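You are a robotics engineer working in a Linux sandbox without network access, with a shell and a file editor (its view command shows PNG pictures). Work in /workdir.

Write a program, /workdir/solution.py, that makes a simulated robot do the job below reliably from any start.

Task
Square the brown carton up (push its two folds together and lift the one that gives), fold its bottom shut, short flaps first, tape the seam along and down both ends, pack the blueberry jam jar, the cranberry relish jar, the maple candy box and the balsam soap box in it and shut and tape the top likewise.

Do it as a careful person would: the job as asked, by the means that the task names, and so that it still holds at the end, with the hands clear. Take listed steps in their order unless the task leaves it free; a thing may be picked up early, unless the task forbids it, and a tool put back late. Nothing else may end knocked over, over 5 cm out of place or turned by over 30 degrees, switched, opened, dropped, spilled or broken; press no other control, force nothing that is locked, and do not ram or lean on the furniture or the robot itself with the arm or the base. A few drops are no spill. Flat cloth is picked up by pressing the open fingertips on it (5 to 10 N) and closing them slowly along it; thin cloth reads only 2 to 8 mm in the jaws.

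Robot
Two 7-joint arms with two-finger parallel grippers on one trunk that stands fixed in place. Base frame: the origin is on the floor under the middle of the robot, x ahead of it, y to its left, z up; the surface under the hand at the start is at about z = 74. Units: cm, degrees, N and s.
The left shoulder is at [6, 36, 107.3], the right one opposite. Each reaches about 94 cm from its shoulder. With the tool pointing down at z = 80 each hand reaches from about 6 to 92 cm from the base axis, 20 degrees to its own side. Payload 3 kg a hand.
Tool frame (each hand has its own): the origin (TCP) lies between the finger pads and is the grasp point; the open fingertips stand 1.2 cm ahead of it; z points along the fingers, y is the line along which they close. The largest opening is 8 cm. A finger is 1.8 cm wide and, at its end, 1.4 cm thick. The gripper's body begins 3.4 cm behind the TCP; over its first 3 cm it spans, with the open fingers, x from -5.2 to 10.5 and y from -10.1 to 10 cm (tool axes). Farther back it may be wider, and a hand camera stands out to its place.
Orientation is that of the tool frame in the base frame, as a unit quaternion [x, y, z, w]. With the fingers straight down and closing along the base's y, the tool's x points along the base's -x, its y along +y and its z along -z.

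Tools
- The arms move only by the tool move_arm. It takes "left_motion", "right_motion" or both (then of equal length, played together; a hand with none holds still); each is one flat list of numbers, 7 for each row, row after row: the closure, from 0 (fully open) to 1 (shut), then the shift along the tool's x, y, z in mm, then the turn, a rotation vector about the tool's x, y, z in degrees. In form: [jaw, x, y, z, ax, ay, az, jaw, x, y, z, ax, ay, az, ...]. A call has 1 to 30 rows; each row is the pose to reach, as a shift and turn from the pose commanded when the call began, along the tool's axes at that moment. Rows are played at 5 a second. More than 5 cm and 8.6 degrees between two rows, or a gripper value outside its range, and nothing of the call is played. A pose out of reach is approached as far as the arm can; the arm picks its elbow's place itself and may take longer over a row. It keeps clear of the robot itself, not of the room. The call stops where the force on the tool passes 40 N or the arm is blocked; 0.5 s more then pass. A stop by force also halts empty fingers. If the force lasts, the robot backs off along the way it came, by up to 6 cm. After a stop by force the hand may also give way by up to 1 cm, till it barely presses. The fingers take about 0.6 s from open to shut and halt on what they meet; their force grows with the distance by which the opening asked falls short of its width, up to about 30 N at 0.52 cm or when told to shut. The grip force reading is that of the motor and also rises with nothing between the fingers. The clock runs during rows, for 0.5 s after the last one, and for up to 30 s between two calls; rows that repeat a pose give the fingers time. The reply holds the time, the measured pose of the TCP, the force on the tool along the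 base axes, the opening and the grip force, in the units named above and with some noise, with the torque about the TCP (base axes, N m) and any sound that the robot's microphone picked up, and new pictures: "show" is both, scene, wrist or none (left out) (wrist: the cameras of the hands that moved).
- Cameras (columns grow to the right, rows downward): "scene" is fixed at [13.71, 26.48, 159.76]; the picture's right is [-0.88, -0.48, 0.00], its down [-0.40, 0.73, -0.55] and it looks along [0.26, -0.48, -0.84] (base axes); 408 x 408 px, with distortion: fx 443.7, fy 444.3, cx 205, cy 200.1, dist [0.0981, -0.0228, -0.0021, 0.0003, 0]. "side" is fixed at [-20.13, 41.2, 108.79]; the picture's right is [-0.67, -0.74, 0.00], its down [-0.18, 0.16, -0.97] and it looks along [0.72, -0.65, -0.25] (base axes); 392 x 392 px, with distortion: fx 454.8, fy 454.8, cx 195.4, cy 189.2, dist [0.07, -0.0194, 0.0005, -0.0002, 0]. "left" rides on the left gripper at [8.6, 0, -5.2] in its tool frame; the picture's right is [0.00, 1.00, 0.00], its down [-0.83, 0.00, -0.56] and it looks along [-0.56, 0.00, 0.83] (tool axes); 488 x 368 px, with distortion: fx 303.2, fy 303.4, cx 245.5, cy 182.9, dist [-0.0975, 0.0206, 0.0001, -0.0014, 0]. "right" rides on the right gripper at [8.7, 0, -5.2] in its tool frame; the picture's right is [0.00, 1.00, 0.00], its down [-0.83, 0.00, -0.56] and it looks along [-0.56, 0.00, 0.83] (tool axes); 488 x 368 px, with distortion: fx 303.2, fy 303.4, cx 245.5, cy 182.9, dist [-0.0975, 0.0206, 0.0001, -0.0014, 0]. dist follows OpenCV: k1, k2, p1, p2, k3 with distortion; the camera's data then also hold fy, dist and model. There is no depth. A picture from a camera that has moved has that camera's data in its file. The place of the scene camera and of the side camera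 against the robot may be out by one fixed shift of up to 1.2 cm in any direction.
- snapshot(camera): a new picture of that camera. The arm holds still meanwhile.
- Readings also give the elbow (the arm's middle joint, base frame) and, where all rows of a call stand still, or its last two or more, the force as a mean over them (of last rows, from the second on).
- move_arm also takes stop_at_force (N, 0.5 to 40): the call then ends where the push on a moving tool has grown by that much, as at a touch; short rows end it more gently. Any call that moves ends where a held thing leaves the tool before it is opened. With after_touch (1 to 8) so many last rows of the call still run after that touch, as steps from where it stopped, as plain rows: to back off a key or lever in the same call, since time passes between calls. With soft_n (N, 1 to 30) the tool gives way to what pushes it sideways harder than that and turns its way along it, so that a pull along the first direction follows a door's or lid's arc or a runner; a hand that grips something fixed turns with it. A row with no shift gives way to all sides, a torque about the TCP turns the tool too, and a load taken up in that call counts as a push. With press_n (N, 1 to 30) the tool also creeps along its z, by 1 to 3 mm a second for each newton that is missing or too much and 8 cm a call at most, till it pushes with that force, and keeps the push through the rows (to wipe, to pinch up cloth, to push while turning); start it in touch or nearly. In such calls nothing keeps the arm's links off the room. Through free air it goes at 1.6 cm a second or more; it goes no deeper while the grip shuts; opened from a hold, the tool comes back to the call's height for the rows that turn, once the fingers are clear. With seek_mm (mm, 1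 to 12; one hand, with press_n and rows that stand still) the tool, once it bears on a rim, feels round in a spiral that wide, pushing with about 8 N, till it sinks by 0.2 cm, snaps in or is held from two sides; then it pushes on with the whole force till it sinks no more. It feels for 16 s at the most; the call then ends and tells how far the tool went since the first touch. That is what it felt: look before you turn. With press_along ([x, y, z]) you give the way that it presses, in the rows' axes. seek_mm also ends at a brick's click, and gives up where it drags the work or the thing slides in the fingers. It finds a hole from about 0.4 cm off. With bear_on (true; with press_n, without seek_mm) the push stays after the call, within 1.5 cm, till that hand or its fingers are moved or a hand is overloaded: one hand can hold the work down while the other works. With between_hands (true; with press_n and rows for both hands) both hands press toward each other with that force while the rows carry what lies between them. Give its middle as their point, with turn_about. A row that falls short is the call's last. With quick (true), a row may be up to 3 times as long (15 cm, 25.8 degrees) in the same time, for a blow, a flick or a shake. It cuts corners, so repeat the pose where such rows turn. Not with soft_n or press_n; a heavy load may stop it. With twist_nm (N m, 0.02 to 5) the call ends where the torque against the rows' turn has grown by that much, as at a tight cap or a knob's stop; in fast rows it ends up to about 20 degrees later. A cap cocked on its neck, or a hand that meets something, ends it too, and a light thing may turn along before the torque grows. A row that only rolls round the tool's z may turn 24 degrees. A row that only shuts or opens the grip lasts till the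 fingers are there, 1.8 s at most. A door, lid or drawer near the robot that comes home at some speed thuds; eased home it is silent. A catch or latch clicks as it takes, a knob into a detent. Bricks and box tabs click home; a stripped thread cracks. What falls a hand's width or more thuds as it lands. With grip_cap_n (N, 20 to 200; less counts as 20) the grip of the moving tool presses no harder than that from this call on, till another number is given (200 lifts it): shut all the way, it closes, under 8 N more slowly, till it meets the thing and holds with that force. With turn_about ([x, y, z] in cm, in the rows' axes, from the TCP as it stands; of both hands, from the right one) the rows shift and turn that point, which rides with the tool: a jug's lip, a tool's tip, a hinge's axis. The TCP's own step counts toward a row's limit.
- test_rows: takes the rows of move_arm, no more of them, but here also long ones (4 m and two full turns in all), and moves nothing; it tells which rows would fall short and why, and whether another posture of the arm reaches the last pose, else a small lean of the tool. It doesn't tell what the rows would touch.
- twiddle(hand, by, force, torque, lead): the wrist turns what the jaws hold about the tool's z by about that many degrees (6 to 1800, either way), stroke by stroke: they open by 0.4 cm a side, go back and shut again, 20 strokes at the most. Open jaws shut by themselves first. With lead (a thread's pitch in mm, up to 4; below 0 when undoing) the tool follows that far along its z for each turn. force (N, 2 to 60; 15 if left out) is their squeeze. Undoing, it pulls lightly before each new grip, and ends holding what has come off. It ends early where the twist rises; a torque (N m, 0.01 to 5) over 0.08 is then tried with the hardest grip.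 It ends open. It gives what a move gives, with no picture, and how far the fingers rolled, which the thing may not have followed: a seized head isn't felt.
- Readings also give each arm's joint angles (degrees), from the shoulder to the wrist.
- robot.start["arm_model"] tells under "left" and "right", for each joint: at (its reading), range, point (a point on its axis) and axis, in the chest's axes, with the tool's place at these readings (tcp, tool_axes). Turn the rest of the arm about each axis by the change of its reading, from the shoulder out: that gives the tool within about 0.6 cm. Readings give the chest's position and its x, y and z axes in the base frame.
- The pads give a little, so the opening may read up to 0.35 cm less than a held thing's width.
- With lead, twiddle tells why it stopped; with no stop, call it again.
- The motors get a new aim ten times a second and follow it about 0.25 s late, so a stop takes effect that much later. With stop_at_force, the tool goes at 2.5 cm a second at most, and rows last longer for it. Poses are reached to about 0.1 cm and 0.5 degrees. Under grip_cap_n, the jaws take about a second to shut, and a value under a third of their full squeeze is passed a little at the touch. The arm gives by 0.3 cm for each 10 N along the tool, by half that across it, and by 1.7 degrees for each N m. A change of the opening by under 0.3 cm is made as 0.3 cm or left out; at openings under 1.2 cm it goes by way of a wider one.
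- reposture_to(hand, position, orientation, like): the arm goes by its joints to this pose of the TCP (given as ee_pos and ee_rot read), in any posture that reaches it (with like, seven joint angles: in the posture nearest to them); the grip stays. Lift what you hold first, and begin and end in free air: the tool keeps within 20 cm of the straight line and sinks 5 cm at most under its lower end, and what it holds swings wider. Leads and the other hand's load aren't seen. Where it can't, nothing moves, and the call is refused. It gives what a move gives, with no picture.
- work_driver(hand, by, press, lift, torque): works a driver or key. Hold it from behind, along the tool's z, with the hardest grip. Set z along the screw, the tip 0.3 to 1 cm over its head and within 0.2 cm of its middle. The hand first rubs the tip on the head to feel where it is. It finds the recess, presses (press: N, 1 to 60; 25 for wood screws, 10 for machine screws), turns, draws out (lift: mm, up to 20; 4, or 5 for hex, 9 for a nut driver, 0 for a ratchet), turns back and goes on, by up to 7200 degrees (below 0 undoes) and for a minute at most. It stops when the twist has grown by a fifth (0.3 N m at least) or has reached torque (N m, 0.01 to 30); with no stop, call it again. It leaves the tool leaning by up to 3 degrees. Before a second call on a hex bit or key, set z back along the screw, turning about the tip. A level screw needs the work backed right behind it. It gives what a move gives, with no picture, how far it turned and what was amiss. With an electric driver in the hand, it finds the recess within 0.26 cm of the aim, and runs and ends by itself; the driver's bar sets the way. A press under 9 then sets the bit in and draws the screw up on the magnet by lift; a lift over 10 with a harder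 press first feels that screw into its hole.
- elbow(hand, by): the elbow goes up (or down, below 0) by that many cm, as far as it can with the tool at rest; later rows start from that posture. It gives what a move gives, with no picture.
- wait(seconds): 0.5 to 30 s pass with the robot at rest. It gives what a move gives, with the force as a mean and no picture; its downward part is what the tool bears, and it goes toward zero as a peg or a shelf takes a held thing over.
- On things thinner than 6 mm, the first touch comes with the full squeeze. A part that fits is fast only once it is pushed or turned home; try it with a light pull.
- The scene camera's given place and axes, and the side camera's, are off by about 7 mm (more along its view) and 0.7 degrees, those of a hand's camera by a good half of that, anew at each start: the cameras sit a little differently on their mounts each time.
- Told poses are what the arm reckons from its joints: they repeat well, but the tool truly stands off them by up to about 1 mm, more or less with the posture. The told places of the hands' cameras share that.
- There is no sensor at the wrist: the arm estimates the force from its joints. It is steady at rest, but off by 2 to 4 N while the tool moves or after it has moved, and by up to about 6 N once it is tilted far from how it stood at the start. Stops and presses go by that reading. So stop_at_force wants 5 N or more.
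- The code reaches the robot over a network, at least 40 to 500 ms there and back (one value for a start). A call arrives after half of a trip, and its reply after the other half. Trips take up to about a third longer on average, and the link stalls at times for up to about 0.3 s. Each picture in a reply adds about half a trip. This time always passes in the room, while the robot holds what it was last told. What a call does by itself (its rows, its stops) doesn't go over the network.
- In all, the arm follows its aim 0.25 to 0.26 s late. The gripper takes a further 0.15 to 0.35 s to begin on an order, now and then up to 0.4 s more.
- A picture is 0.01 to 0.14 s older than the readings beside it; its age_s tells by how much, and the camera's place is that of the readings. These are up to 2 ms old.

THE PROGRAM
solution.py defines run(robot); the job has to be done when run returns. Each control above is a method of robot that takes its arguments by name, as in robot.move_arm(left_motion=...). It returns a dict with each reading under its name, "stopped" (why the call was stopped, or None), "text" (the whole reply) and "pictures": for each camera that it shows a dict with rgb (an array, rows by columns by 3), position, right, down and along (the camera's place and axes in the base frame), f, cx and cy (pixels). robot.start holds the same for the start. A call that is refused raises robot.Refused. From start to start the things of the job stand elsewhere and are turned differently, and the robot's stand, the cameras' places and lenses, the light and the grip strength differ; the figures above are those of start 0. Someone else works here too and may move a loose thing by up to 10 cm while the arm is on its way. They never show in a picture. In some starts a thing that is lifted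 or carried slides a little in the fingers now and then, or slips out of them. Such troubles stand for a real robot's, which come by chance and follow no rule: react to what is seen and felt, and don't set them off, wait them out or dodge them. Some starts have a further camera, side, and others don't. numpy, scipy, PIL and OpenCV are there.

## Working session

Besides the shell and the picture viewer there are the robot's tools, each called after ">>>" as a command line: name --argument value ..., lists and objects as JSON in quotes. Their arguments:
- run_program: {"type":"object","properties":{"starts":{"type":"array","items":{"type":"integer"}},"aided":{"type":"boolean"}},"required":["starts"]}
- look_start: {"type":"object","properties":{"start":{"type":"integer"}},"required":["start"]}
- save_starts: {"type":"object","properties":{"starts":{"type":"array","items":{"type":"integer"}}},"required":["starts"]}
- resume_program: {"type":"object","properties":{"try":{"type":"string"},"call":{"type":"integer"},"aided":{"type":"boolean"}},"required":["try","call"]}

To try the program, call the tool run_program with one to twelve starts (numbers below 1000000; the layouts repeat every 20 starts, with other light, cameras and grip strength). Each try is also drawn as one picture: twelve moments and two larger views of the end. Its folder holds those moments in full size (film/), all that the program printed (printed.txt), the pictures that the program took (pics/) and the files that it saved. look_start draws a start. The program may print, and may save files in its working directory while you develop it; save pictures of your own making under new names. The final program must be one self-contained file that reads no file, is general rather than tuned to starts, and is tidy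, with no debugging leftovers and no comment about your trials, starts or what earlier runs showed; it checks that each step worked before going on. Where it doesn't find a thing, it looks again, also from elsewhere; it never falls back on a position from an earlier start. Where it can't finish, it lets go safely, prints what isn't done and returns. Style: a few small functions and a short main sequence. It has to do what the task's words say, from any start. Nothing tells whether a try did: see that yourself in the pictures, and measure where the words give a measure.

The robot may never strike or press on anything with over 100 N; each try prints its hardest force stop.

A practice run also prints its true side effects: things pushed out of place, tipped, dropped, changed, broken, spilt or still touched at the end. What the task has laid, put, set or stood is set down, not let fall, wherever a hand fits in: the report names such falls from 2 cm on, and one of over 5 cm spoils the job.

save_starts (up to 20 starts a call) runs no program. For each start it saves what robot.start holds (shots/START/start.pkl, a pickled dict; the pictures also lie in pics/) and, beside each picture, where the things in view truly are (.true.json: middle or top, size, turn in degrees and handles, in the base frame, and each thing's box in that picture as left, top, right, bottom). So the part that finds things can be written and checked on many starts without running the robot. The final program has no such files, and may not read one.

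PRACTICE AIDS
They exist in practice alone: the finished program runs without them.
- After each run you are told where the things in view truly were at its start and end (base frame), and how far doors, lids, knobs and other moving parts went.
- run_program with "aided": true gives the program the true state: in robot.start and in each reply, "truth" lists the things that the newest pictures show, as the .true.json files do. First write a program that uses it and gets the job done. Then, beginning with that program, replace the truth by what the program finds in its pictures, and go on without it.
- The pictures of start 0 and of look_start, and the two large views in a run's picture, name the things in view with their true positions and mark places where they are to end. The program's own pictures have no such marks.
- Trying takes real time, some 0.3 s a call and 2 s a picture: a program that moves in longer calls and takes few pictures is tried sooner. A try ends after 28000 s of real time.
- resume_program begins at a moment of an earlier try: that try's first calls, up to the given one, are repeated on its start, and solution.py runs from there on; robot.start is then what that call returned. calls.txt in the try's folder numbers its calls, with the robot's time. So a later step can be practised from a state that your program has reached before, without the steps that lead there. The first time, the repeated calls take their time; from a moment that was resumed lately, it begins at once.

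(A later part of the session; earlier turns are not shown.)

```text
truly, at the start (base frame, cm): brown carton middle [61.3, -20.5, 74.2], turned -106.0 degrees; blueberry jam jar middle [73.5, 4.1, 76.8], turned 84.0 degrees; brown carton inside top [56.5, -19.1, 81.8], turned -106.0 degrees; cranberry relish jar middle [73.7, 13.9, 76.8], turned -109.0 degrees; maple candy box middle [60.0, 3.6, 75.5], turned 170.0 degrees; balsam soap box middle [55.7, 18.0, 75.5], turned 60.0 degrees; brown carton back wall middle [57.2, -34.9, 75.1], turned to 178.0 degrees (shut 90.0, open 0.0); brown carton right wall middle [56.3, -38.3, 74.4], turned to 2.0 degrees (shut 90.0, open 0.0); brown carton back top flap middle [66.3, -37.5, 75.1], turned to 0.0 degrees (shut 90.0, open 0.0); brown carton back bottom flap middle [48.2, -32.4, 75.1], turned to 0.0 degrees (shut 90.0, open 0.0); brown carton right top flap middle [64.9, -40.7, 74.4], turned to -0.0 degrees (shut 90.0, open 0.0); brown carton right bottom flap middle [47.6, -35.8, 74.4], turned to -0.0 degrees (shut 90.0, open 0.0); brown carton front top flap middle [70.3, -23.0, 74.2], turned to 0.0 degrees (shut 90.0, open 0.0); brown carton left wall middle [62.3, -17.1, 74.8], turned to 2.0 degrees (shut 90.0, open 0.0); red tape gun middle [65.4, -55.4, 76.9], turned 10.0 degrees; brown carton front bottom flap middle [52.3, -17.9, 74.2], turned to 0.0 degrees (shut 90.0, open 0.0)
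truly, at the end (base frame, cm): brown carton middle [55.0, -29.1, 79.7], turned -119.0 degrees; blueberry jam jar middle [45.2, -23.9, 77.2], turned -180.0 degrees; brown carton inside top [48.2, -25.4, 74.8], turned -119.0 degrees; cranberry relish jar middle [51.7, -27.1, 77.1], turned 158.0 degrees; maple candy box middle [43.6, -30.7, 76.2], turned 157.0 degrees; balsam soap box middle [50.5, -18.7, 76.2], turned 144.0 degrees; brown carton right top flap middle [44.9, -31.7, 84.8], turned to 91.3 degrees (shut 90.0, open 0.0); brown carton right wall middle [42.9, -35.0, 79.7], turned to 91.8 degrees (shut 90.0, open 0.0); brown carton front top flap middle [51.6, -27.3, 85.3], turned to 90.3 degrees (shut 90.0, open 0.0); red tape gun middle [66.0, -55.4, 76.9], turned 10.0 degrees; brown carton back top flap middle [45.1, -23.1, 85.3], turned to 90.4 degrees (shut 90.0, open 0.0); brown carton right bottom flap middle [44.9, -31.7, 74.5], turned to 89.7 degrees (shut 90.0, open 0.0)
truly, parts that move: brown carton back wall turns from 90 (shut) to 0 (open) degrees: 178 at the start, 45 to 178 on the way, 88.2 at the end; brown carton right wall turns from 90 (shut) to 0 (open) degrees: 2 at the start, 2 to 135 on the way, 91.8 at the end; brown carton back top flap turns from 90 (shut) to 0 (open) degrees: 0 at the start, -165 to 90.4 on the way, 90.4 at the end; brown carton back bottom flap turns from 90 (shut) to 0 (open) degrees: 0 at the start, 0 to 90.5 on the way, 90 at the end; brown carton right top flap turns from 90 (shut) to 0 (open) degrees: -0 at the start, -163 to 153.8 on the way, 91.3 at the end; brown carton right bottom flap turns from 90 (shut) to 0 (open) degrees: -0 at the start, -0.2 to 154.6 on the way, 89.7 at the end; brown carton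 front top flap turns from 90 (shut) to 0 (open) degrees: 0 at the start, -159.6 to 90.4 on the way, 90.3 at the end; brown carton left wall turns from 90 (shut) to 0 (open) degrees: 2 at the start, 2 to 135 on the way, 91.8 at the end
The carton is packed and taped at its bottom and top.

start 727: the program ran to its end; ended at 1038 s after 379 calls; force stops 0; side effects: none; picture: runs/108_start727/film.png
truly, at the start (base frame, cm): brown carton middle [42.2, -9.6, 74.2], turned -81.0 degrees; blueberry jam jar middle [52.5, 7.7, 76.8], turned -65.0 degrees; brown carton inside top [37.3, -10.4, 81.8], turned -81.0 degrees; cranberry relish jar middle [51.5, 16.5, 76.8], turned -77.0 degrees; maple candy box middle [31.8, 8.7, 75.5], turned 148.0 degrees; balsam soap box middle [42.6, 13.1, 75.5], turned -65.0 degrees; brown carton back top flap middle [53.8, -23.0, 75.1], turned to 0.0 degrees (shut 90.0, open 0.0); brown carton back wall middle [44.5, -24.4, 75.1], turned to 178.0 degrees (shut 90.0, open 0.0); brown carton front top flap middle [51.5, -8.1, 74.2], turned to 0.0 degrees (shut 90.0, open 0.0); brown carton left top flap middle [50.6, -4.7, 74.8], turned to 0.0 degrees (shut 90.0, open 0.0); brown carton left wall middle [41.7, -6.1, 74.8], turned to 2.0 degrees (shut 90.0, open 0.0); brown carton back bottom flap middle [35.3, -25.8, 75.1], turned to 0.0 degrees (shut 90.0, open 0.0); carton leaflet middle [77.0, -21.6, 87.3], turned -100.0 degrees; brown carton front bottom flap middle [33.0, -11.0, 74.2], turned to 0.0 degrees (shut 90.0, open 0.0); brown carton left bottom flap middle [32.8, -7.5, 74.8], turned to 0.0 degrees (shut 90.0, open 0.0); red tape gun middle [44.7, -49.6, 76.9], turned 12.0 degrees
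truly, at the end (base frame, cm): brown carton middle [49.5, -27.4, 79.7], turned -111.0 degrees; blueberry jam jar middle [39.5, -23.3, 77.1], turned 40.0 degrees; brown carton inside top [42.3, -24.7, 74.8], turned -111.0 degrees; cranberry relish jar middle [45.4, -25.3, 77.1], turned -156.0 degrees; maple candy box middle [38.1, -30.3, 76.2], turned 165.0 degrees; balsam soap box middle [43.1, -17.5, 76.2], turned -27.0 degrees; red tape gun middle [44.7, -49.6, 76.9], turned 12.0 degrees; brown carton right top flap middle [40.0, -31.3, 84.8], turned to 91.5 degrees (shut 90.0, open 0.0); brown carton right wall middle [38.5, -34.8, 79.7], turned to 92.3 degrees (shut 90.0, open 0.0); brown carton front top flap middle [46.0, -26.0, 85.3], turned to 90.3 degrees (shut 90.0, open 0.0); brown carton back top flap middle [38.9, -22.7, 85.3], turned to 90.4 degrees (shut 90.0, open 0.0)
truly, parts that move: brown carton back top flap turns from 90 (shut) to 0 (open) degrees: 0 at the start, -163.9 to 90.4 on the way, 90.4 at the end; brown carton back wall turns from 90 (shut) to 0 (open) degrees: 178 at the start, 45 to 178 on the way, 87.7 at the end; brown carton front top flap turns from 90 (shut) to 0 (open) degrees: 0 at the start, -160.4 to 90.4 on the way, 90.3 at the end; brown carton left top flap turns from 90 (shut) to 0 (open) degrees: 0 at the start, -158.1 to 154.8 on the way, 93 at the end; brown carton left wall turns from 90 (shut) to 0 (open) degrees: 2 at the start, 2 to 135 on the way, 92.3 at the end; brown carton back bottom flap turns from 90 (shut) to 0 (open) degrees: 0 at the start, 0 to 90.4 on the way, 90 at the end; brown carton front bottom flap turns from 90 (shut) to 0 (open) degrees: 0 at the start, 0 to 90.4 on the way, 90 at the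 end; brown carton left bottom flap turns from 90 (shut) to 0 (open) degrees: 0 at the start, -0.2 to 153 on the way, 89.7 at the end
The carton is packed and taped at its bottom and top.

start 728: the program ran to its end; ended at 980 s after 367 calls; force stops 0; side effects: none; picture: runs/108_start728/film.png
truly, at the start (base frame, cm): blueberry jam jar middle [57.8, 3.3, 76.8], turned -20.0 degrees; brown carton inside top [37.1, -15.7, 81.8], turned -80.0 degrees; cranberry relish jar middle [55.2, 12.6, 76.8], turned 150.0 degrees; maple candy box middle [39.0, 4.0, 75.5], turned -80.0 degrees; balsam soap box middle [45.0, 17.3, 75.5], turned 51.0 degrees; brown carton back top flap middle [53.8, -28.0, 75.1], turned to 0.0 degrees (shut 90.0, open 0.0); brown carton front top flap middle [51.2, -13.2, 74.2], turned to 0.0 degrees (shut 90.0, open 0.0); brown carton back wall middle [44.6, -29.6, 75.1], turned to 178.0 degrees (shut 90.0, open 0.0); brown carton left top flap middle [50.2, -9.8, 74.8], turned to 0.0 degrees (shut 90.0, open 0.0); brown carton right wall middle [45.2, -33.1, 74.4], turned to 2.0 degrees (shut 90.0, open 0.0); carton leaflet middle [82.2, -13.7, 87.3], turned -100.0 degrees; brown carton left wall middle [41.3, -11.4, 74.8], turned to 2.0 degrees (shut 90.0, open 0.0); brown carton back bottom flap middle [35.3, -31.3, 75.1], turned to 0.0 degrees (shut 90.0, open 0.0); brown carton right bottom flap middle [36.3, -34.7, 74.4], turned to -0.0 degrees (shut 90.0, open 0.0); red tape gun middle [48.0, -50.4, 76.9], turned 24.0 degrees; brown carton front bottom flap middle [32.7, -16.5, 74.2], turned to 0.0 degrees (shut 90.0, open 0.0)
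truly, at the end (base frame, cm): brown carton middle [49.4, -27.2, 79.7], turned -111.0 degrees; blueberry jam jar middle [38.4, -22.8, 77.1], turned 92.0 degrees; brown carton inside top [42.2, -24.4, 74.8], turned -111.0 degrees; cranberry relish jar middle [45.6, -25.3, 77.1], turned 72.0 degrees; maple candy box middle [38.0, -30.0, 76.2], turned -15.0 degrees; balsam soap box middle [43.4, -17.4, 76.2], turned 155.0 degrees; red tape gun middle [48.4, -50.5, 76.9], turned 23.0 degrees; brown carton right top flap middle [39.9, -31.1, 84.8], turned to 92.2 degrees (shut 90.0, open 0.0); brown carton right wall middle [38.3, -34.6, 79.7], turned to 92.3 degrees (shut 90.0, open 0.0); brown carton front top flap middle [45.8, -25.8, 85.3], turned to 90.3 degrees (shut 90.0, open 0.0); brown carton back top flap middle [38.8, -22.5, 85.3], turned to 90.4 degrees (shut 90.0, open 0.0); brown carton right bottom flap middle [39.9, -31.1, 74.5], turned to 89.7 degrees (shut 90.0, open 0.0)
truly, parts that move: brown carton back top flap turns from 90 (shut) to 0 (open) degrees: 0 at the start, -163.6 to 90.4 on the way, 90.4 at the end; brown carton front top flap turns from 90 (shut) to 0 (open) degrees: 0 at the start, -160 to 90.4 on the way, 90.3 at the end; brown carton back wall turns from 90 (shut) to 0 (open) degrees: 178 at the start, 45 to 178 on the way, 87.7 at the end; brown carton left top flap turns from 90 (shut) to 0 (open) degrees: 0 at the start, -160.3 to 155.3 on the way, 92.8 at the end; brown carton right wall turns from 90 (shut) to 0 (open) degrees: 2 at the start, 2 to 135 on the way, 92.3 at the end; brown carton left wall turns from 90 (shut) to 0 (open) degrees: 2 at the start, 2 to 135 on the way, 92.3 at the end; brown carton back bottom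 flap turns from 90 (shut) to 0 (open) degrees: 0 at the start, 0 to 90.4 on the way, 90 at the end; brown carton right bottom flap turns from 90 (shut) to 0 (open) degrees: -0 at the start, -0 to 155.4 on the way, 89.7 at the end
The carton is packed and taped at its bottom and top.

start 729: the program ran to its end; ended at 1049 s after 415 calls; force stops 0; side effects: none; picture: runs/108_start729/film.png
truly, at the start (base frame, cm): brown carton middle [38.8, -10.1, 74.2], turned -11.0 degrees; blueberry jam jar middle [50.5, 13.7, 76.8], turned -41.0 degrees; brown carton inside top [37.9, -15.0, 81.8], turned -11.0 degrees; cranberry relish jar middle [53.7, 30.1, 76.8], turned 58.0 degrees; maple candy box middle [32.8, 12.5, 75.5], turned 161.0 degrees; balsam soap box middle [39.4, 24.3, 75.5], turned -111.0 degrees; carton leaflet middle [77.7, -10.6, 87.3], turned -97.0 degrees; brown carton back bottom flap middle [51.7, -22.2, 75.1], turned to 0.0 degrees (shut 90.0, open 0.0); brown carton right bottom flap middle [55.2, -22.5, 74.4], turned to -0.0 degrees (shut 90.0, open 0.0); brown carton back wall middle [53.5, -13.0, 75.1], turned to 178.0 degrees (shut 90.0, open 0.0); brown carton right top flap middle [58.7, -4.9, 74.4], turned to -0.0 degrees (shut 90.0, open 0.0); brown carton back top flap middle [55.4, -3.8, 75.1], turned to 0.0 degrees (shut 90.0, open 0.0); red tape gun middle [45.2, -37.3, 76.9], turned 14.0 degrees; brown carton front bottom flap middle [37.0, -19.3, 74.2], turned to 0.0 degrees (shut 90.0, open 0.0); brown carton left bottom flap middle [33.6, -18.2, 74.8], turned to 0.0 degrees (shut 90.0, open 0.0); brown carton left wall middle [35.4, -9.4, 74.8], turned to 2.0 degrees (shut 90.0, open 0.0)
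truly, at the end (base frame, cm): brown carton middle [54.1, -15.7, 79.7], turned -109.0 degrees; blueberry jam jar middle [43.6, -12.0, 77.1], turned 62.0 degrees; brown carton inside top [46.8, -13.2, 74.8], turned -109.0 degrees; cranberry relish jar middle [50.3, -14.4, 77.1], turned -35.0 degrees; maple candy box middle [42.9, -19.1, 76.2], turned 167.0 degrees; balsam soap box middle [47.4, -6.0, 76.2], turned -25.0 degrees; brown carton left top flap middle [49.2, -5.9, 84.5], turned to 95.7 degrees (shut 90.0, open 0.0); red tape gun middle [45.2, -37.4, 76.9], turned 15.0 degrees; brown carton left wall middle [50.5, -2.4, 79.7], turned to 91.8 degrees (shut 90.0, open 0.0); brown carton back top flap middle [43.3, -11.4, 85.3], turned to 90.5 degrees (shut 90.0, open 0.0); brown carton front top flap middle [50.5, -14.4, 85.3], turned to 90.3 degrees (shut 90.0, open 0.0); brown carton right wall middle [43.2, -23.5, 79.7], turned to 91.8 degrees (shut 90.0, open 0.0); brown carton back wall middle [39.7, -10.2, 79.7], turned to 88.2 degrees (shut 90.0, open 0.0)
truly, parts that move: brown carton back bottom flap turns from 90 (shut) to 0 (open) degrees: 0 at the start, 0 to 90.4 on the way, 90 at the end; brown carton right bottom flap turns from 90 (shut) to 0 (open) degrees: -0 at the start, -0.1 to 153.1 on the way, 89.7 at the end; brown carton back wall turns from 90 (shut) to 0 (open) degrees: 178 at the start, 45 to 178 on the way, 88.2 at the end; brown carton right top flap turns from 90 (shut) to 0 (open) degrees: -0 at the start, -163.8 to 150.3 on the way, 91.9 at the end; brown carton back top flap turns from 90 (shut) to 0 (open) degrees: 0 at the start, -159.3 to 90.5 on the way, 90.5 at the end; brown carton front bottom flap turns from 90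 (shut) to 0 (open) degrees: 0 at the start, 0 to 90.4 on the way, 90 at the end; brown carton left bottom flap turns from 90 (shut) to 0 (open) degrees: 0 at the start, -0.2 to 155.1 on the way, 89.7 at the end; brown carton left wall turns from 90 (shut) to 0 (open) degrees: 2 at the start, 2 to 135 on the way, 91.8 at the end
The carton is packed and taped at its bottom and top.

start 730: the program ran to its end; ended at 914 s after 397 calls; force stops 0; side effects: none; picture: runs/108_start730/film.png
truly, at the start (base frame, cm): blueberry jam jar middle [50.8, 2.1, 76.8], turned 144.0 degrees; brown carton inside top [38.0, -14.0, 81.8], turned -90.0 degrees; cranberry relish jar middle [54.1, 17.2, 76.8], turned -132.0 degrees; maple candy box middle [37.2, 3.5, 75.5], turned 135.0 degrees; balsam soap box middle [32.2, 15.3, 75.5], turned 59.0 degrees; brown carton back wall middle [43.0, -29.0, 75.1], turned to 178.0 degrees (shut 90.0, open 0.0); brown carton right wall middle [43.0, -32.5, 74.4], turned to 2.0 degrees (shut 90.0, open 0.0); brown carton back top flap middle [52.4, -29.0, 75.1], turned to 0.0 degrees (shut 90.0, open 0.0); brown carton back bottom flap middle [33.6, -29.0, 75.1], turned to 0.0 degrees (shut 90.0, open 0.0); brown carton right top flap middle [52.0, -32.5, 74.4], turned to -0.0 degrees (shut 90.0, open 0.0); brown carton right bottom flap middle [34.0, -32.5, 74.4], turned to -0.0 degrees (shut 90.0, open 0.0); brown carton left wall middle [43.0, -10.5, 74.8], turned to 2.0 degrees (shut 90.0, open 0.0); brown carton front top flap middle [52.4, -14.0, 74.2], turned to 0.0 degrees (shut 90.0, open 0.0); brown carton front bottom flap middle [33.6, -14.0, 74.2], turned to 0.0 degrees (shut 90.0, open 0.0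); brown carton left top flap middle [52.0, -10.5, 74.8], turned to 0.0 degrees (shut 90.0, open 0.0); brown carton left bottom flap middle [34.0, -10.5, 74.8], turned to 0.0 degrees (shut 90.0, open 0.0)
truly, at the end (base frame, cm): brown carton middle [49.6, -27.2, 79.7], turned -110.0 degrees; blueberry jam jar middle [39.4, -23.0, 77.1], turned -78.0 degrees; brown carton inside top [42.4, -24.5, 74.8], turned -110.0 degrees; cranberry relish jar middle [45.8, -25.2, 77.1], turned 149.0 degrees; maple candy box middle [38.3, -30.2, 76.2], turned 164.0 degrees; balsam soap box middle [43.4, -17.3, 76.2], turned 155.0 degrees; red tape gun middle [44.9, -54.6, 76.9], turned 10.0 degrees; brown carton right top flap middle [40.1, -31.2, 84.8], turned to 92.2 degrees (shut 90.0, open 0.0); brown carton right wall middle [38.6, -34.7, 79.7], turned to 92.3 degrees (shut 90.0, open 0.0); brown carton front top flap middle [46.0, -25.9, 85.3], turned to 90.4 degrees (shut 90.0, open 0.0); brown carton back top flap middle [39.0, -22.6, 85.3], turned to 90.5 degrees (shut 90.0, open 0.0); brown carton right bottom flap middle [40.1, -31.2, 74.5], turned to 89.7 degrees (shut 90.0, open 0.0)
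truly, parts that move: brown carton back wall turns from 90 (shut) to 0 (open) degrees: 178 at the start, 45 to 178 on the way, 87.7 at the end; brown carton right wall turns from 90 (shut) to 0 (open) degrees: 2 at the start, 2 to 135 on the way, 92.3 at the end; brown carton back top flap turns from 90 (shut) to 0 (open) degrees: 0 at the start, -162.8 to 90.5 on the way, 90.5 at the end; brown carton back bottom flap turns from 90 (shut) to 0 (open) degrees: 0 at the start, 0 to 90.4 on the way, 90 at the end; brown carton right top flap turns from 90 (shut) to 0 (open) degrees: -0 at the start, -160.8 to 155.2 on the way, 92.2 at the end; brown carton right bottom flap turns from 90 (shut) to 0 (open) degrees: -0 at the start, -0.2 to 155.2 on the way, 89.7 at the end; brown carton left wall turns from 90 (shut) to 0 (open) degrees: 2 at the start, 2 to 135 on the way, 92.3 at the end; brown carton front top flap turns from 90 (shut) to 0 (open) degrees: 0 at the start, -161.7 to 90.5 on the way, 90.4 at the end
The carton is packed and taped at its bottom and top.

start 731: the program ran to its end; ended at 1083 s after 456 calls; force stops 0; side effects: none; picture: runs/108_start731/film.png
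truly, at the start (base frame, cm): brown carton middle [48.0, -4.0, 74.2], turned -90.0 degrees; blueberry jam jar middle [52.2, 15.1, 76.8], turned 102.0 degrees; brown carton inside top [43.0, -4.0, 81.8], turned -90.0 degrees; cranberry relish jar middle [53.1, 24.0, 76.8], turned -40.0 degrees; maple candy box middle [36.0, 18.7, 75.5], turned 67.0 degrees; balsam soap box middle [43.7, 29.7, 75.5], turned -169.0 degrees; brown carton back top flap middle [57.4, -19.0, 75.1], turned to 0.0 degrees (shut 90.0, open 0.0); brown carton back wall middle [48.0, -19.0, 75.1], turned to 178.0 degrees (shut 90.0, open 0.0); brown carton front top flap middle [57.4, -4.0, 74.2], turned to 0.0 degrees (shut 90.0, open 0.0); brown carton left top flap middle [57.0, -0.5, 74.8], turned to 0.0 degrees (shut 90.0, open 0.0); brown carton left wall middle [48.0, -0.5, 74.8], turned to 2.0 degrees (shut 90.0, open 0.0); brown carton right top flap middle [57.0, -22.5, 74.4], turned to -0.0 degrees (shut 90.0, open 0.0); brown carton right wall middle [48.0, -22.5, 74.4], turned to 2.0 degrees (shut 90.0, open 0.0); brown carton back bottom flap middle [38.6, -19.0, 75.1], turned to 0.0 degrees (shut 90.0, open 0.0); brown carton front bottom flap middle [38.6, -4.0, 74.2], turned to 0.0 degrees (shut 90.0, open 0.0); brown carton left bottom flap middle [39.0, -0.5, 74.8], turned to 0.0 degrees (shut 90.0, open 0.0)
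truly, at the end (base frame, cm): brown carton middle [50.4, -22.2, 79.7], turned -106.0 degrees; blueberry jam jar middle [39.4, -19.0, 77.1], turned -149.0 degrees; brown carton inside top [43.0, -20.1, 74.8], turned -106.0 degrees; cranberry relish jar middle [46.2, -20.6, 77.1], turned -123.0 degrees; maple candy box middle [38.9, -26.0, 76.2], turned 169.0 degrees; balsam soap box middle [43.6, -12.7, 76.2], turned 158.0 degrees; red tape gun middle [49.6, -44.6, 76.9], turned 10.0 degrees; brown carton right top flap middle [41.2, -26.9, 84.8], turned to 91.0 degrees (shut 90.0, open 0.0); brown carton right wall middle [40.0, -30.6, 79.7], turned to 92.2 degrees (shut 90.0, open 0.0); brown carton front top flap middle [46.7, -21.2, 85.3], turned to 90.3 degrees (shut 90.0, open 0.0); brown carton left top flap middle [44.9, -12.7, 84.7], turned to 92.7 degrees (shut 90.0, open 0.0); brown carton left wall middle [46.1, -9.1, 79.7], turned to 92.2 degrees (shut 90.0, open 0.0)
truly, parts that move: brown carton back top flap turns from 90 (shut) to 0 (open) degrees: 0 at the start, -162.7 to 90.4 on the way, 90.4 at the end; brown carton back wall turns from 90 (shut) to 0 (open) degrees: 178 at the start, 45 to 178 on the way, 87.8 at the end; brown carton front top flap turns from 90 (shut) to 0 (open) degrees: 0 at the start, -157.8 to 90.4 on the way, 90.3 at the end; brown carton left top flap turns from 90 (shut) to 0 (open) degrees: 0 at the start, -159 to 155 on the way, 92.7 at the end; brown carton left wall turns from 90 (shut) to 0 (open) degrees: 2 at the start, 2 to 135 on the way, 92.2 at the end; brown carton right top flap turns from 90 (shut) to 0 (open) degrees: -0 at the start, -162.5 to 152.1 on the way, 91 at the end; brown carton right wall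 turns from 90 (shut) to 0 (open) degrees: 2 at the start, 2 to 135 on the way, 92.2 at the end; brown carton back bottom flap turns from 90 (shut) to 0 (open) degrees: 0 at the start, 0 to 90.5 on the way, 90 at the end
the tape gun slipped; it is taken up again
the tape gun slipped; it is taken up again
The carton is packed and taped at its bottom and top.
```

```bash
cd /workdir; md5sum solution.py; wc solution.py; ls runs | tail -20; ls runs/108_start722; cat runs/108_start722/printed.txt
```

```text
952cb3755eff00e3f81ba1f459ea2015  solution.py
 1489  9281 69578 solution.py
106_start619
106_start626
106_start646
106_start666
107_start606
107_start666
107_start686
107_start706
108_start720
108_start721
108_start722
108_start723
108_start724
108_start725
108_start726
108_start727
108_start728
108_start729
108_start730
108_start731
calls.txt
film
film.png
pics
printed.txt
solution.py
the tape gun slipped; it is taken up again
Stopped: the tape gun cannot be taken up again. Not done: shut and tape its bottom, turn it over, open its top, pack the goods, shut and tape its top, put the tape gun back.
```

```bash
cd /workdir; cat src/p3.py
```

```text
# ---------------------------------------------------------------- the things on the table

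# discs (x, y, radius) cover a thing's footprint; width is where it is gripped.
Thing = namedtuple('Thing', 'shape discs top length width hand')
GUN = 'tape gun'
THINGS = {
    GUN: Thing(Shape(np.r_[disc(3.6, 79.7, 3.65, 0.9), oblong(13, 2.2, 78, -8.8, -1.8)], 'red', 'not red'),
               vec((3.65, 0.9, 5.4), (13, -4, 2.6), (-14, -1.8, 1.6), (-10, -1.8, 1.6), (-5, -1.8, 1.6)), 79.8, 30.7, 2.2, 'right'),
    'maple candy box': Thing(Shape(oblong(9, 5, 77), 'warm', 'bare'), vec((-2.2, 0, 3), (2.2, 0, 3)), 77, 9, 5, 'left'),
    'balsam soap box': Thing(Shape(oblong(7.5, 4.8, 77), 'green', 'bare'), vec((-1.5, 0, 2.9), (1.5, 0, 2.9)), 77, 7.5, 4.8, 'left'),
    'cranberry relish jar': Thing(Shape(disc(2.7, 79.6), 'red', 'bare'), vec((0, 0, 2.7)), 79.6, 5.2, 5.2, 'left'),
    'blueberry jam jar': Thing(Shape(disc(2.7, 79.6), 'gold', 'bare'), vec((0, 0, 2.7)), 79.6, 5.2, 5.2, 'left'),
}
SHEET = Shape(oblong(37.2, 26.3, 74.9), 'warm', 'table')
ANYWHERE = vec(52, -15, 0, 0), vec(30, 58, 180, 0)
NEARBY = vec(13, 13, 180, 0)
# The table's plane in cells of 1 cm.
CELLS = np.stack(np.meshgrid(np.arange(10., 95), np.arange(-90., 55), [TABLE], indexing='ij'), -1)[:, :, 0]


def cells_under(place, first, last, half_width):
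    frame = Frame(place, TABLE)
    s, v = ((CELLS - frame.at(0, 0)) @ axis for axis in (frame.u, frame.t))
    return (s > first) & (s < last) & (abs(v) < half_width)


def cells_near(name, place, margin):
    discs = THINGS[name].discs
    gaps = np.linalg.norm((CELLS[:, :, None] - placed(discs, place)[0])[..., :2], axis=-1) - discs[:, 2]
    return gaps.min(-1) < margin


def room(cells, name, places):
    """How far a thing at each of these places stays from the marked cells."""
    discs = THINGS[name].discs
    index = np.moveaxis(placed(discs, places) - CELLS[0, 0], -1, 0)[:2]
    return (ndimage.map_coordinates(ndimage.distance_transform_edt(~cells), index, order=1) - discs[:, 2]).min(1)


def survey(rig, hands=HANDS):
    """Pictures of the whole table."""
    views = []
    for x, pitch in ((44, 34), (54, 14)):
        rig.attempt({h: [camera_at(vec(x, {'left': 10, 'right': -44}[h], 120), 180, pitch)] for h in hands}, step=4.5)
        views += [rig.view(h) for h in hands]
    return views


def find_sheet(views, guess, spread):
    """The flat carton's place, with the slots of its upper layer toward its left end, or None."""
    place, score = fit(views, SHEET, guess, spread)
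    grid = np.array([(s, v, 74.8) for v in (-11, -9, -7, 7, 9, 11) for s in np.arange(-5, -2, 0.1)])
    dark = []
    for flip in (0, 180):
        light = [v.sample(v.light, placed(grid, place + vec(0, 0, flip, 0))).reshape(6, -1) for v in views]
        dark.append(np.median(np.vstack([1 - (a.min(1) + 0.01) / (np.median(a, 1) + 0.01) for a in light]), 1).max())
    place[2] = wrap(place[2] + 180 * np.argmax(dark) + 90) - 90
    return place if score > 0.4 else None


class Scene:
    """What is known of the table and the things on it."""

    def __init__(self):
        self.places = {}            # of the gun and the goods
        self.carton = self.work = None      # the carton's place, and where it is folded and taped
        self.edge = self.free = None        # the table's near edge and its bare cells
        self.held = self.grasp = None       # what is carried, and the pose in which it was gripped
        self.gun_home = None        # where the gun belongs, while it is elsewhere

    def others(self, name):
        return {other: place for other, place in self.places.items() if other != name}

    def taken(self, name):
        return [point for other, place in self.others(name).items() for point in placed(THINGS[other].discs, place)[0]]

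    def search(self, rig, name, views=()):
        """Finds a thing anywhere on the table, from new viewpoints where these views do not show it."""
        hand = THINGS[name].hand
        for eye in (None, vec(46, 20, 118), vec(62, 4, 118), vec(38, 0, 118), vec(60, 26, 118)):
            if eye is not None:
                eye = eye if hand == 'left' else vec(eye[0], -eye[1] - 36, eye[2])
                views = [rig.look(hand, eye, azimuth(hand, eye) + 120)]
            if views:
                place, score = fit(views, THINGS[name].shape, *ANYWHERE, self.taken(name), slack=1.2)
                if score > 0.6:
                    self.places[name] = place
                    return
        raise Trouble(f'the {name} is not in sight')

    def inspect(self, rig, name, bearing=100):
        """Looks straight down at a thing, following it if it has been moved. Returns the view."""
        thing, from_aside = THINGS[name], False
        for _ in range(6):
            guess = self.places[name]
            eye = Frame(guess, 105).at(-8 * from_aside, -3 * from_aside)
            view = rig.look(thing.hand, eye, azimuth(thing.hand, eye) + bearing)
            place, score = fit([view], thing.shape, guess, NEARBY, self.taken(name))
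            if score < 0.6:
                from_aside = not from_aside         # glare can bleach its top
                if not from_aside:
                    self.search(rig, name)
                continue
            self.places[name] = place
            if norm((place - guess)[:2]) < 3:
                return view
        raise Trouble(f'the {name} is not to be made out')

    def calibrate(self, rig, name):
        """Finds how far a wrist camera is out sideways, by seeing one thing from two directions."""
        hand = THINGS[name].hand
        for _ in range(3):
            seen = [(self.inspect(rig, name, bearing).axes[:2, :2], self.places[name][:2]) for bearing in (140, 60)]
            error = np.linalg.solve(seen[0][0] - seen[1][0], seen[0][1] - seen[1][1])
            if norm(error) < 1.3:
                rig.offset[hand][:2] -= error
                self.places[name][:2] -= seen[1][0] @ error
                return
        raise Trouble(f'the {hand} camera sees the {name} in two places')


def look_round(rig, scene):
    """Finds the things, maps the table and chooses the work place."""
    rig.rest(*HANDS)
    views = survey(rig)
    scene.carton = find_sheet(views, *ANYWHERE)
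    if scene.carton is None:
        views += [rig.look(h, vec(50, -18 * SIDE[h] - 10, 126), 150) for h in HANDS]
        scene.carton = find_sheet(views, *ANYWHERE)
    if scene.carton is None:
        raise Trouble('the flat carton is not in sight')
    for name in THINGS:
        scene.search(rig, name, views)
    bare = np.max([v.sample(v.masks['bare'], CELLS) for v in views], 0) > 0.5
    bare |= cells_under(scene.carton, -19, 19, 13.5) & (bare.sum(1) > 25)[:, None]
    scene.edge = CELLS[np.flatnonzero(bare[:45].sum(1) < 30).max(initial=0), 0, 0] + 0.5
    for name, place in scene.places.items():
        bare |= cells_near(name, place, 2.5)
    scene.free = ndimage.binary_closing(bare, iterations=2) & (CELLS[..., 0] > scene.edge)
    scene.calibrate(rig, GUN)
    scene.calibrate(rig, min(scene.others(GUN), key=lambda name: norm(scene.places[name][:2] - (45, 15))))
    scene.work = work_place(scene.edge)


def work_place(edge):
    """Where both arms reach the standing carton well, clear of the table's edge and of each other."""
    return vec(42.3, -25, -111, 0) + max(0, edge - 36.8) * vec(1, -1, -1.4, 0)


def work_zone(place):
    """The room that the carton's flaps need, the hands at its ends, and the wrist that takes the gun up beside it."""
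    return cells_under(place, -19, 19, 15) | cells_under(place, 0, 27, 4) | cells_under(vec(42, place[1], -90), 0, 22, 21)


# ---------------------------------------------------------------- taking and setting down

def grasps(name, place, to_pack):
    """Ways to grip a thing. Goods for packing are held so that the hand need not go deep into the carton."""
    thing = THINGS[name]
    if name == GUN:
        return [Pose(Frame(place, 76.7).at(-4.5, -1.8), pitched(place[2] + 180, -15), 0.4)]
    if 'jar' in name:
        return [Pose(at_height(place, 78.7), pitched(azimuth('left', place) + a, 18), 0) for a in (80, 50, 110, 20, 140)]
    yaws = sorted((place[2], place[2] + 180), key=lambda yaw: abs(wrap(yaw - azimuth('left', place) - 125)))
    back, pitch = (thing.length / 2 - 0.7, 35) if to_pack else (0, 0)
    return [Pose(at_height(place, 76.9) - heading(yaw) * back, pitched(yaw, pitch), 1 - (thing.width + 1.7) / 8) for yaw in yaws]


def clearance(scene, name, grasp):
    """How far the hand's low parts stay from the other things, counted up to 0.5 cm; less if the wrist leans off the table."""
    finger = 4 * (1 - grasp.jaw) + 0.7
    parts = [(0, -finger, 1.2, 1), (0, finger, 1.2, 1), (-4.4, 0, -3.4, 1.6), (-1.5, -7.5, -3.7, 2.5), (-1.5, 7.5, -3.7, 2.5)]
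    wrist = at_height(grasp.p - grasp.R[:, 2] * 20, TABLE)
    behind = ~scene.free & (CELLS[..., 0] > scene.edge + 30)
    gaps = [-1 if behind[np.linalg.norm(CELLS - wrist, axis=-1) < 1].any() else 0.5]
    for other, place in scene.others(name).items():
        for *local, radius in parts:
            point = grasp.p + grasp.R @ local
            if point[2] < THINGS[other].top + 0.8:
                discs = THINGS[other].discs
                gaps.append(min(np.linalg.norm((placed(discs, place)[0] - point)[:, :2], axis=1) - discs[:, 2]) - radius)
    return min(gaps)


def holds(rig, name):
    return abs(rig.opening(THINGS[name].hand) - THINGS[name].width) < 0.55


def take(rig, scene, name, to_pack=False):
    """Grips a thing and lifts it a little."""
    thing, hand = THINGS[name], THINGS[name].hand
    failures = 0
    for _ in range(6):
        scene.inspect(rig, name)
        options = sorted(grasps(name, scene.places[name], to_pack), key=lambda g: -round(clearance(scene, name, g), 1))
        grasp = options[failures % len(options)]
        if rig.attempt({hand: [raised(grasp, 14), raised(grasp, 7)]}):
            failures += 1
        elif match([rig.view(hand)], thing.shape, scene.places[name])[0] > 0.25:
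            if rig.attempt({hand: [grasp]}, step=1, stop_at_force=14):
                failures += 1
            else:
                rig.jaws([hand], 1, 200 if name == GUN else 20)
                if holds(rig, name) and not rig.attempt({hand: [Pose(grasp.p + Z * 2)]}, step=1) and holds(rig, name):
                    scene.held, scene.grasp = name, grasp
                    if name == GUN and scene.gun_home is None:
                        scene.gun_home = scene.places[GUN]
                    return
                rig.attempt({hand: [Pose(grasp.p)]}, step=1, stop_at_force=8)
                rig.jaws([hand], grasp.jaw)
        rig.attempt({hand: [rig.here(hand, Z * 9)]})
    raise Trouble(f'the {name} could not be gripped')


def carry(rig, scene, *way, step=2.5, swing=6):
    """Carries what is held along a way, and makes sure that it is still there."""
    name, hand = scene.held, THINGS[scene.held].hand
    problem = rig.attempt({hand: [pose._replace(jaw=1) for pose in way]}, step, swing)
    if problem:
        rig.wait(1)
    if not holds(rig, name):
        scene.held = None
        rig.jaws([hand], scene.grasp.jaw)
        rig.rest(hand)
        raise Slip(name, fallen=True)
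    if problem:
        raise Trouble(problem)


def lower(rig, scene, pose):
    """Lowers what is held to a pose, or till it bears on something. Returns how far over the pose it ends."""
    hand = THINGS[scene.held].hand
    rig.attempt({hand: [pose._replace(jaw=1)]}, step=0.4, stop_at_force=14)
    return rig.aim[hand].p[2] - pose.p[2]


def release(rig, scene, pose):
    hand = THINGS[scene.held].hand
    rig.jaws([hand], pose.jaw)
    scene.held = None
    rig.go(hand, rig.here(hand, Z * 4), Pose(at_height(pose.p, 97)), step=2.5)


def lay_down(rig, scene, place, height):
    """Carries what is held at some height to a place on the table and sets it down there."""
    name, grasp, old = scene.held, scene.grasp, scene.places[scene.held]
    spin = turn(Z, place[2] - old[2])
    goal = Pose(at_height(place, 0) + spin @ (grasp.p - at_height(old, 0)), spin @ grasp.R, grasp.jaw)
    carry(rig, scene, raised(goal, height), raised(goal, 3))
    lower(rig, scene, goal)
    release(rig, scene, goal)
    scene.places[name] = place
    if place is scene.gun_home:
        scene.gun_home = None


def take_back(rig, scene, *way_back):
    """Lays what sits badly in the jaws where it was taken from, so that it can be gripped anew."""
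    name = scene.held
    carry(rig, scene, *way_back)
    lay_down(rig, scene, scene.places[name], 10)
    raise Slip(name, fallen=False)


def spare_place(scene, name, zone, wish):
    """A place for a thing out of the zone: the one wished for, or else the nearest roomy one on the table."""
    if room(zone, name, wish)[0] > 0:
        return wish
    places = np.c_[CELLS[..., :2].reshape(-1, 2), np.tile(wish[2:], (CELLS[..., 0].size, 1))]
    within_reach = abs(reach(THINGS[name].hand, places) - 56) < 16
    to_border = room(~scene.free, name, places)
    to_others = np.min([room(cells_near(*other, 0), name, places) for other in scene.others(name).items()], 0, initial=99)
    good = within_reach & (to_border > 1.5) & (to_others > 2.5) & (room(zone, name, places) > 1)
    cost = np.hypot(*(places - wish)[:, :2].T) + 8 * np.maximum(0, 5.5 - to_others) + 4 * np.maximum(0, 5 - to_border)
    if not good.any():
        raise Trouble(f'there is no room to put the {name} aside')
    return places[good][cost[good].argmin()]


def put_aside(rig, scene, name, zone):
    if room(zone, name, scene.places[name])[0] <= 0:
        rig.rest('left' if name == GUN else 'right')
        take(rig, scene, name)
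        carry(rig, scene, raised(scene.grasp, 7.5))
        lay_down(rig, scene, spare_place(scene, name, zone, scene.places[name]), 7.5)


# ---------------------------------------------------------------- after a slip

# The gun's parts in the frame of its handle.
HANDLE = Shape(oblong(12.5, 2.8, 77.5), 'red', 'not red')
COCKED = Shape(np.array([(x, y, z - 1.1 * x, *out) for x, y, z, *out in oblong(9.5, 3, 91)]), 'red', 'not red')     # sticking up
RIM = Shape(disc(5.35, 79.5, 12.45, 2.7)[2:9], 'not table', 'table')        # of the roll, hub up
TREAD = Shape(np.array([(12.5 + 5.35 * cos(a), 2.5 * side, 79.4 + 5.35 * sin(a), 0, side)
                        for side in (-1, 1) for a in range(30, 151, 15)]), 'tape', 'not warm')      # of the roll on edge


def swing_over(rig, pose):
    """Takes the right hand to a pose, fingers down, with the wrist as near to the middle of its range as can be."""
    yaw = np.degrees(np.arctan2(pose.R[1, 0], pose.R[0, 0]))
    rig.swing('right', pose, (*ELBOW_UP['right'][:6], -50 - wrap(yaw - azimuth('right', pose.p) - 227)))


def toward_roll(view, place):
    """The handle's place, heading for the end at which the red hub, the tape or the white plate shows."""
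    def share(image, half_width):
        beyond = np.array([(x, y, 78.3) for x in range(7, 17) for y in range(-half_width, half_width + 1)])
        return view.sample(image, placed(beyond, ways)).mean(1)

    ways = [place, place + vec(0, 0, 180, 0)]
    tape, plate = view.masks['tape'] * (view.sat > 0.62), view.light * (1 - view.sat)
    return ways[np.argmax(8 * share(view.masks['red'], 7) + share(np.maximum(tape, plate), 2))]


def find_handle(rig):
    """The place of the fallen gun's handle, heading for the roll, and whether it sticks up."""
    for eye in (vec(40, -62, 124), vec(32, -72, 120), vec(54, -44, 126), vec(52, -8, 126), vec(36, -34, 128), vec(36, -4, 126)):
        place, score = fit([from_above(rig, eye)], HANDLE, vec(*eye[:2], 0, 0), vec(28, 28, 90, 0), slack=1.7, coarse=1.3)
        if score < 0.55:
            continue
        ahead = azimuth('right', place) + 150
        view = rig.look('right', at_height(place, 118), ahead + wrap(place[2] + 90 - ahead, 180))
        place, score = fit([view], HANDLE, place, vec(6, 6, 25, 0), slack=1.7, coarse=1.3)
        if score > 0.8:
            return toward_roll(view, place), False
        place, score = fit([view], COCKED, place, vec(7, 7, 180, 0), slack=1.7, coarse=1.3)
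        if score > 0.88:
            return place, True
    raise Trouble(f'the {GUN} is not in sight')


def topple_gun(rig, place):
    """Pushes the gun whose handle sticks up onto its side, away from the robot."""
    frame, side = Frame(place, 87.5), np.copysign(1, -sin(place[2]))
    swing_over(rig, Pose(frame.at(3.5, -6 * side, 22), pitched(place[2], -22)))
    rig.go('right', Pose(frame.at(3.5, -6 * side), jaw=1), Pose(frame.at(3.5, 7 * side, -1)), step=1, stop_at_force=12)


def tip_gun(rig, scene, place):
    """Takes the gun that stands on edge by its roll, turns it clear of the carton and tips it over at its old place."""
    old, over_handle = scene.places[GUN], abs(wrap(place[2] - azimuth('right', place) - 47)) < 158      # the wrist's range
    grasp = Pose(Frame(place, 82.8).at(12.5, 0), pitched(place[2] + 180 * over_handle), 0)
    clear, goal, R = Frame(scene.carton, 84.3).at(33, 14), Frame(old, 82.8).at(3.6, 0), pitched(old[2] + 180)
    swing_over(rig, raised(grasp, 26))
    rig.attempt({'right': [grasp]}, step=1, stop_at_force=12)
    if rig.aim['right'].p[2] < 85:
        rig.jaws(['right'], 1)
        rig.attempt({'right': [Pose(grasp.p + Z * 1.5), Pose(clear), Pose(R=R), Pose(goal + Z * 1.5),
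                               Pose(goal, turn(heading(old[2]), 45) @ R)]}, step=1, swing=4)
        rig.jaws(['right'], 0)
        rig.go('right', rig.here('right', rig.aim['right'].R[:, 2] * -7), step=0.6)


def draw_clear(rig, scene, place, margin):
    """If the arm has no room at the fallen gun's handle, presses on its roll and draws it away. Tells whether it did."""
    roll, from_grip = Frame(place, 78.5).at(12, 0), heading(place[2]) * 16
    grips = CELLS - from_grip
    cramped = cells_under(scene.carton + np.r_[from_grip, 0], -23, 23 + margin, 19 + margin)
    cramped |= cells_under(scene.carton, -21, 21, 17) | (reach('right', grips) < 35 + margin)
    cramped |= (grips[..., 0] > scene.carton[0] + 10) & (grips[..., 1] > scene.carton[1] - 25 - margin)
    shifts = CELLS[~cramped & (ndimage.distance_transform_edt(scene.free) > 5)] - at_height(roll, TABLE)
    shift = min(shifts, key=norm)
    if norm(shift) > 2.5:
        rig.swing('right', Pose(roll + Z * 30, pitched(scene.carton[2] + 20, -8)))
        rig.attempt({'right': [Pose(roll, jaw=0.9)]}, step=1, stop_at_force=8)
        if rig.aim['right'].p[2] < 87.5:
            down = Z * np.clip((rig.force('right')[2] - 14) * 0.03, -0.5, 0.5)
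            rig.attempt({'right': [rig.here('right', down), rig.here('right', down + shift)]}, step=1)
        rig.go('right', rig.here('right', Z * 4))
    return norm(shift) > 2.5


def hang_gun(rig, place, hub_up, skew):
    """Lifts the fallen gun by the end of its handle till it hangs, its hub away from the camera. Tells whether it does."""
    u = heading(place[2])
    grasp = Pose(at_height(place, 76.4) - u * (3.8 + 0.6 * hub_up), pitched(place[2] + 180 * hub_up + skew, 10), 0.3)
    swing_over(rig, raised(grasp, 30))
    rig.go('right', grasp, step=1, stop_at_force=14)
    rig.jaws(['right'], 1, 20)
    if holds(rig, GUN):
        rig.attempt({'right': [Pose(grasp.p + u * out + Z * up) for out, up in ((2, 16), (7, 27), (10, 50))]}, step=2.5)
        rig.wait(1)
    return holds(rig, GUN)


def lay_from_hanging(rig, place):
    """Swings the hanging gun past plumb and lays it down."""
    u, yaw, end = heading(place[2]), place[2] + 180, Frame(place, 76.6).at(-13, -1.8)
    rig.swing('right', Pose(at_height(end + u * 12, 126), pitched(yaw)))
    rig.go('right', Pose(end + u * 12 + Z * 33, pitched(yaw, 30)), Pose(R=pitched(yaw, -15)), swing=5)
    rig.go('right', *[Pose(end + u * 18 * (1 - cos(a)) + Z * 29.5 * sin(a), pitched(yaw, -a / 5))
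                      for a in (70, 55, 30, 10, 0)], step=1.2)


def right_gun(rig, scene):
    """Lays the fallen gun, hub up, about where it was taken from."""
    old, margin = scene.places[GUN], 0
    for skew in (0, 0, 0, 12, -12, 0, 0, 0, 0):
        try:
            place, cocked = find_handle(rig)
            hub_up = match([rig.seen], RIM, place, 1.5)[0] > 0.5
            on_edge, score = fit([rig.seen], TREAD, place, vec(1.5, 1.5, 8, 0), slack=1.4, coarse=1.3)
            DEV('gun', place, hub_up, score)
            if cocked:
                topple_gun(rig, place)
            elif score > 0.75:
                tip_gun(rig, scene, on_edge)
            elif hub_up and norm(Frame(place, 0).at(8.8, 3.8) - at_height(old, 0)) < 8 and abs(wrap(place[2] - old[2])) < 30:
                return
            elif not draw_clear(rig, scene, place, margin) and hang_gun(rig, place, hub_up, skew):
                lay_from_hanging(rig, old)
        except Trouble:
            margin = min(margin + 4, 8)
        if holds(rig, GUN):
            rig.attempt({'right': [Pose(at_height(rig.aim['right'].p, 76.6))]}, step=1, stop_at_force=9)
        rig.attempt({'right': [Pose(jaw=0.3)] * 6})
        rig.rest('right')
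    raise Trouble(f'the {GUN} cannot be taken up again')


def again(step, rig, scene, *arguments):
    """Does a step that carries something, and begins it anew where the thing slips out."""
    for _ in range(5):
        try:
            return step(rig, scene, *arguments)
        except Slip as slip:
            print(f'{slip}; it is taken up again')
            rig.rest(*HANDS)
            if slip.name == GUN and slip.fallen:
                right_gun(rig, scene)
                rig.rest('right')
    return step(rig, scene, *arguments)
```

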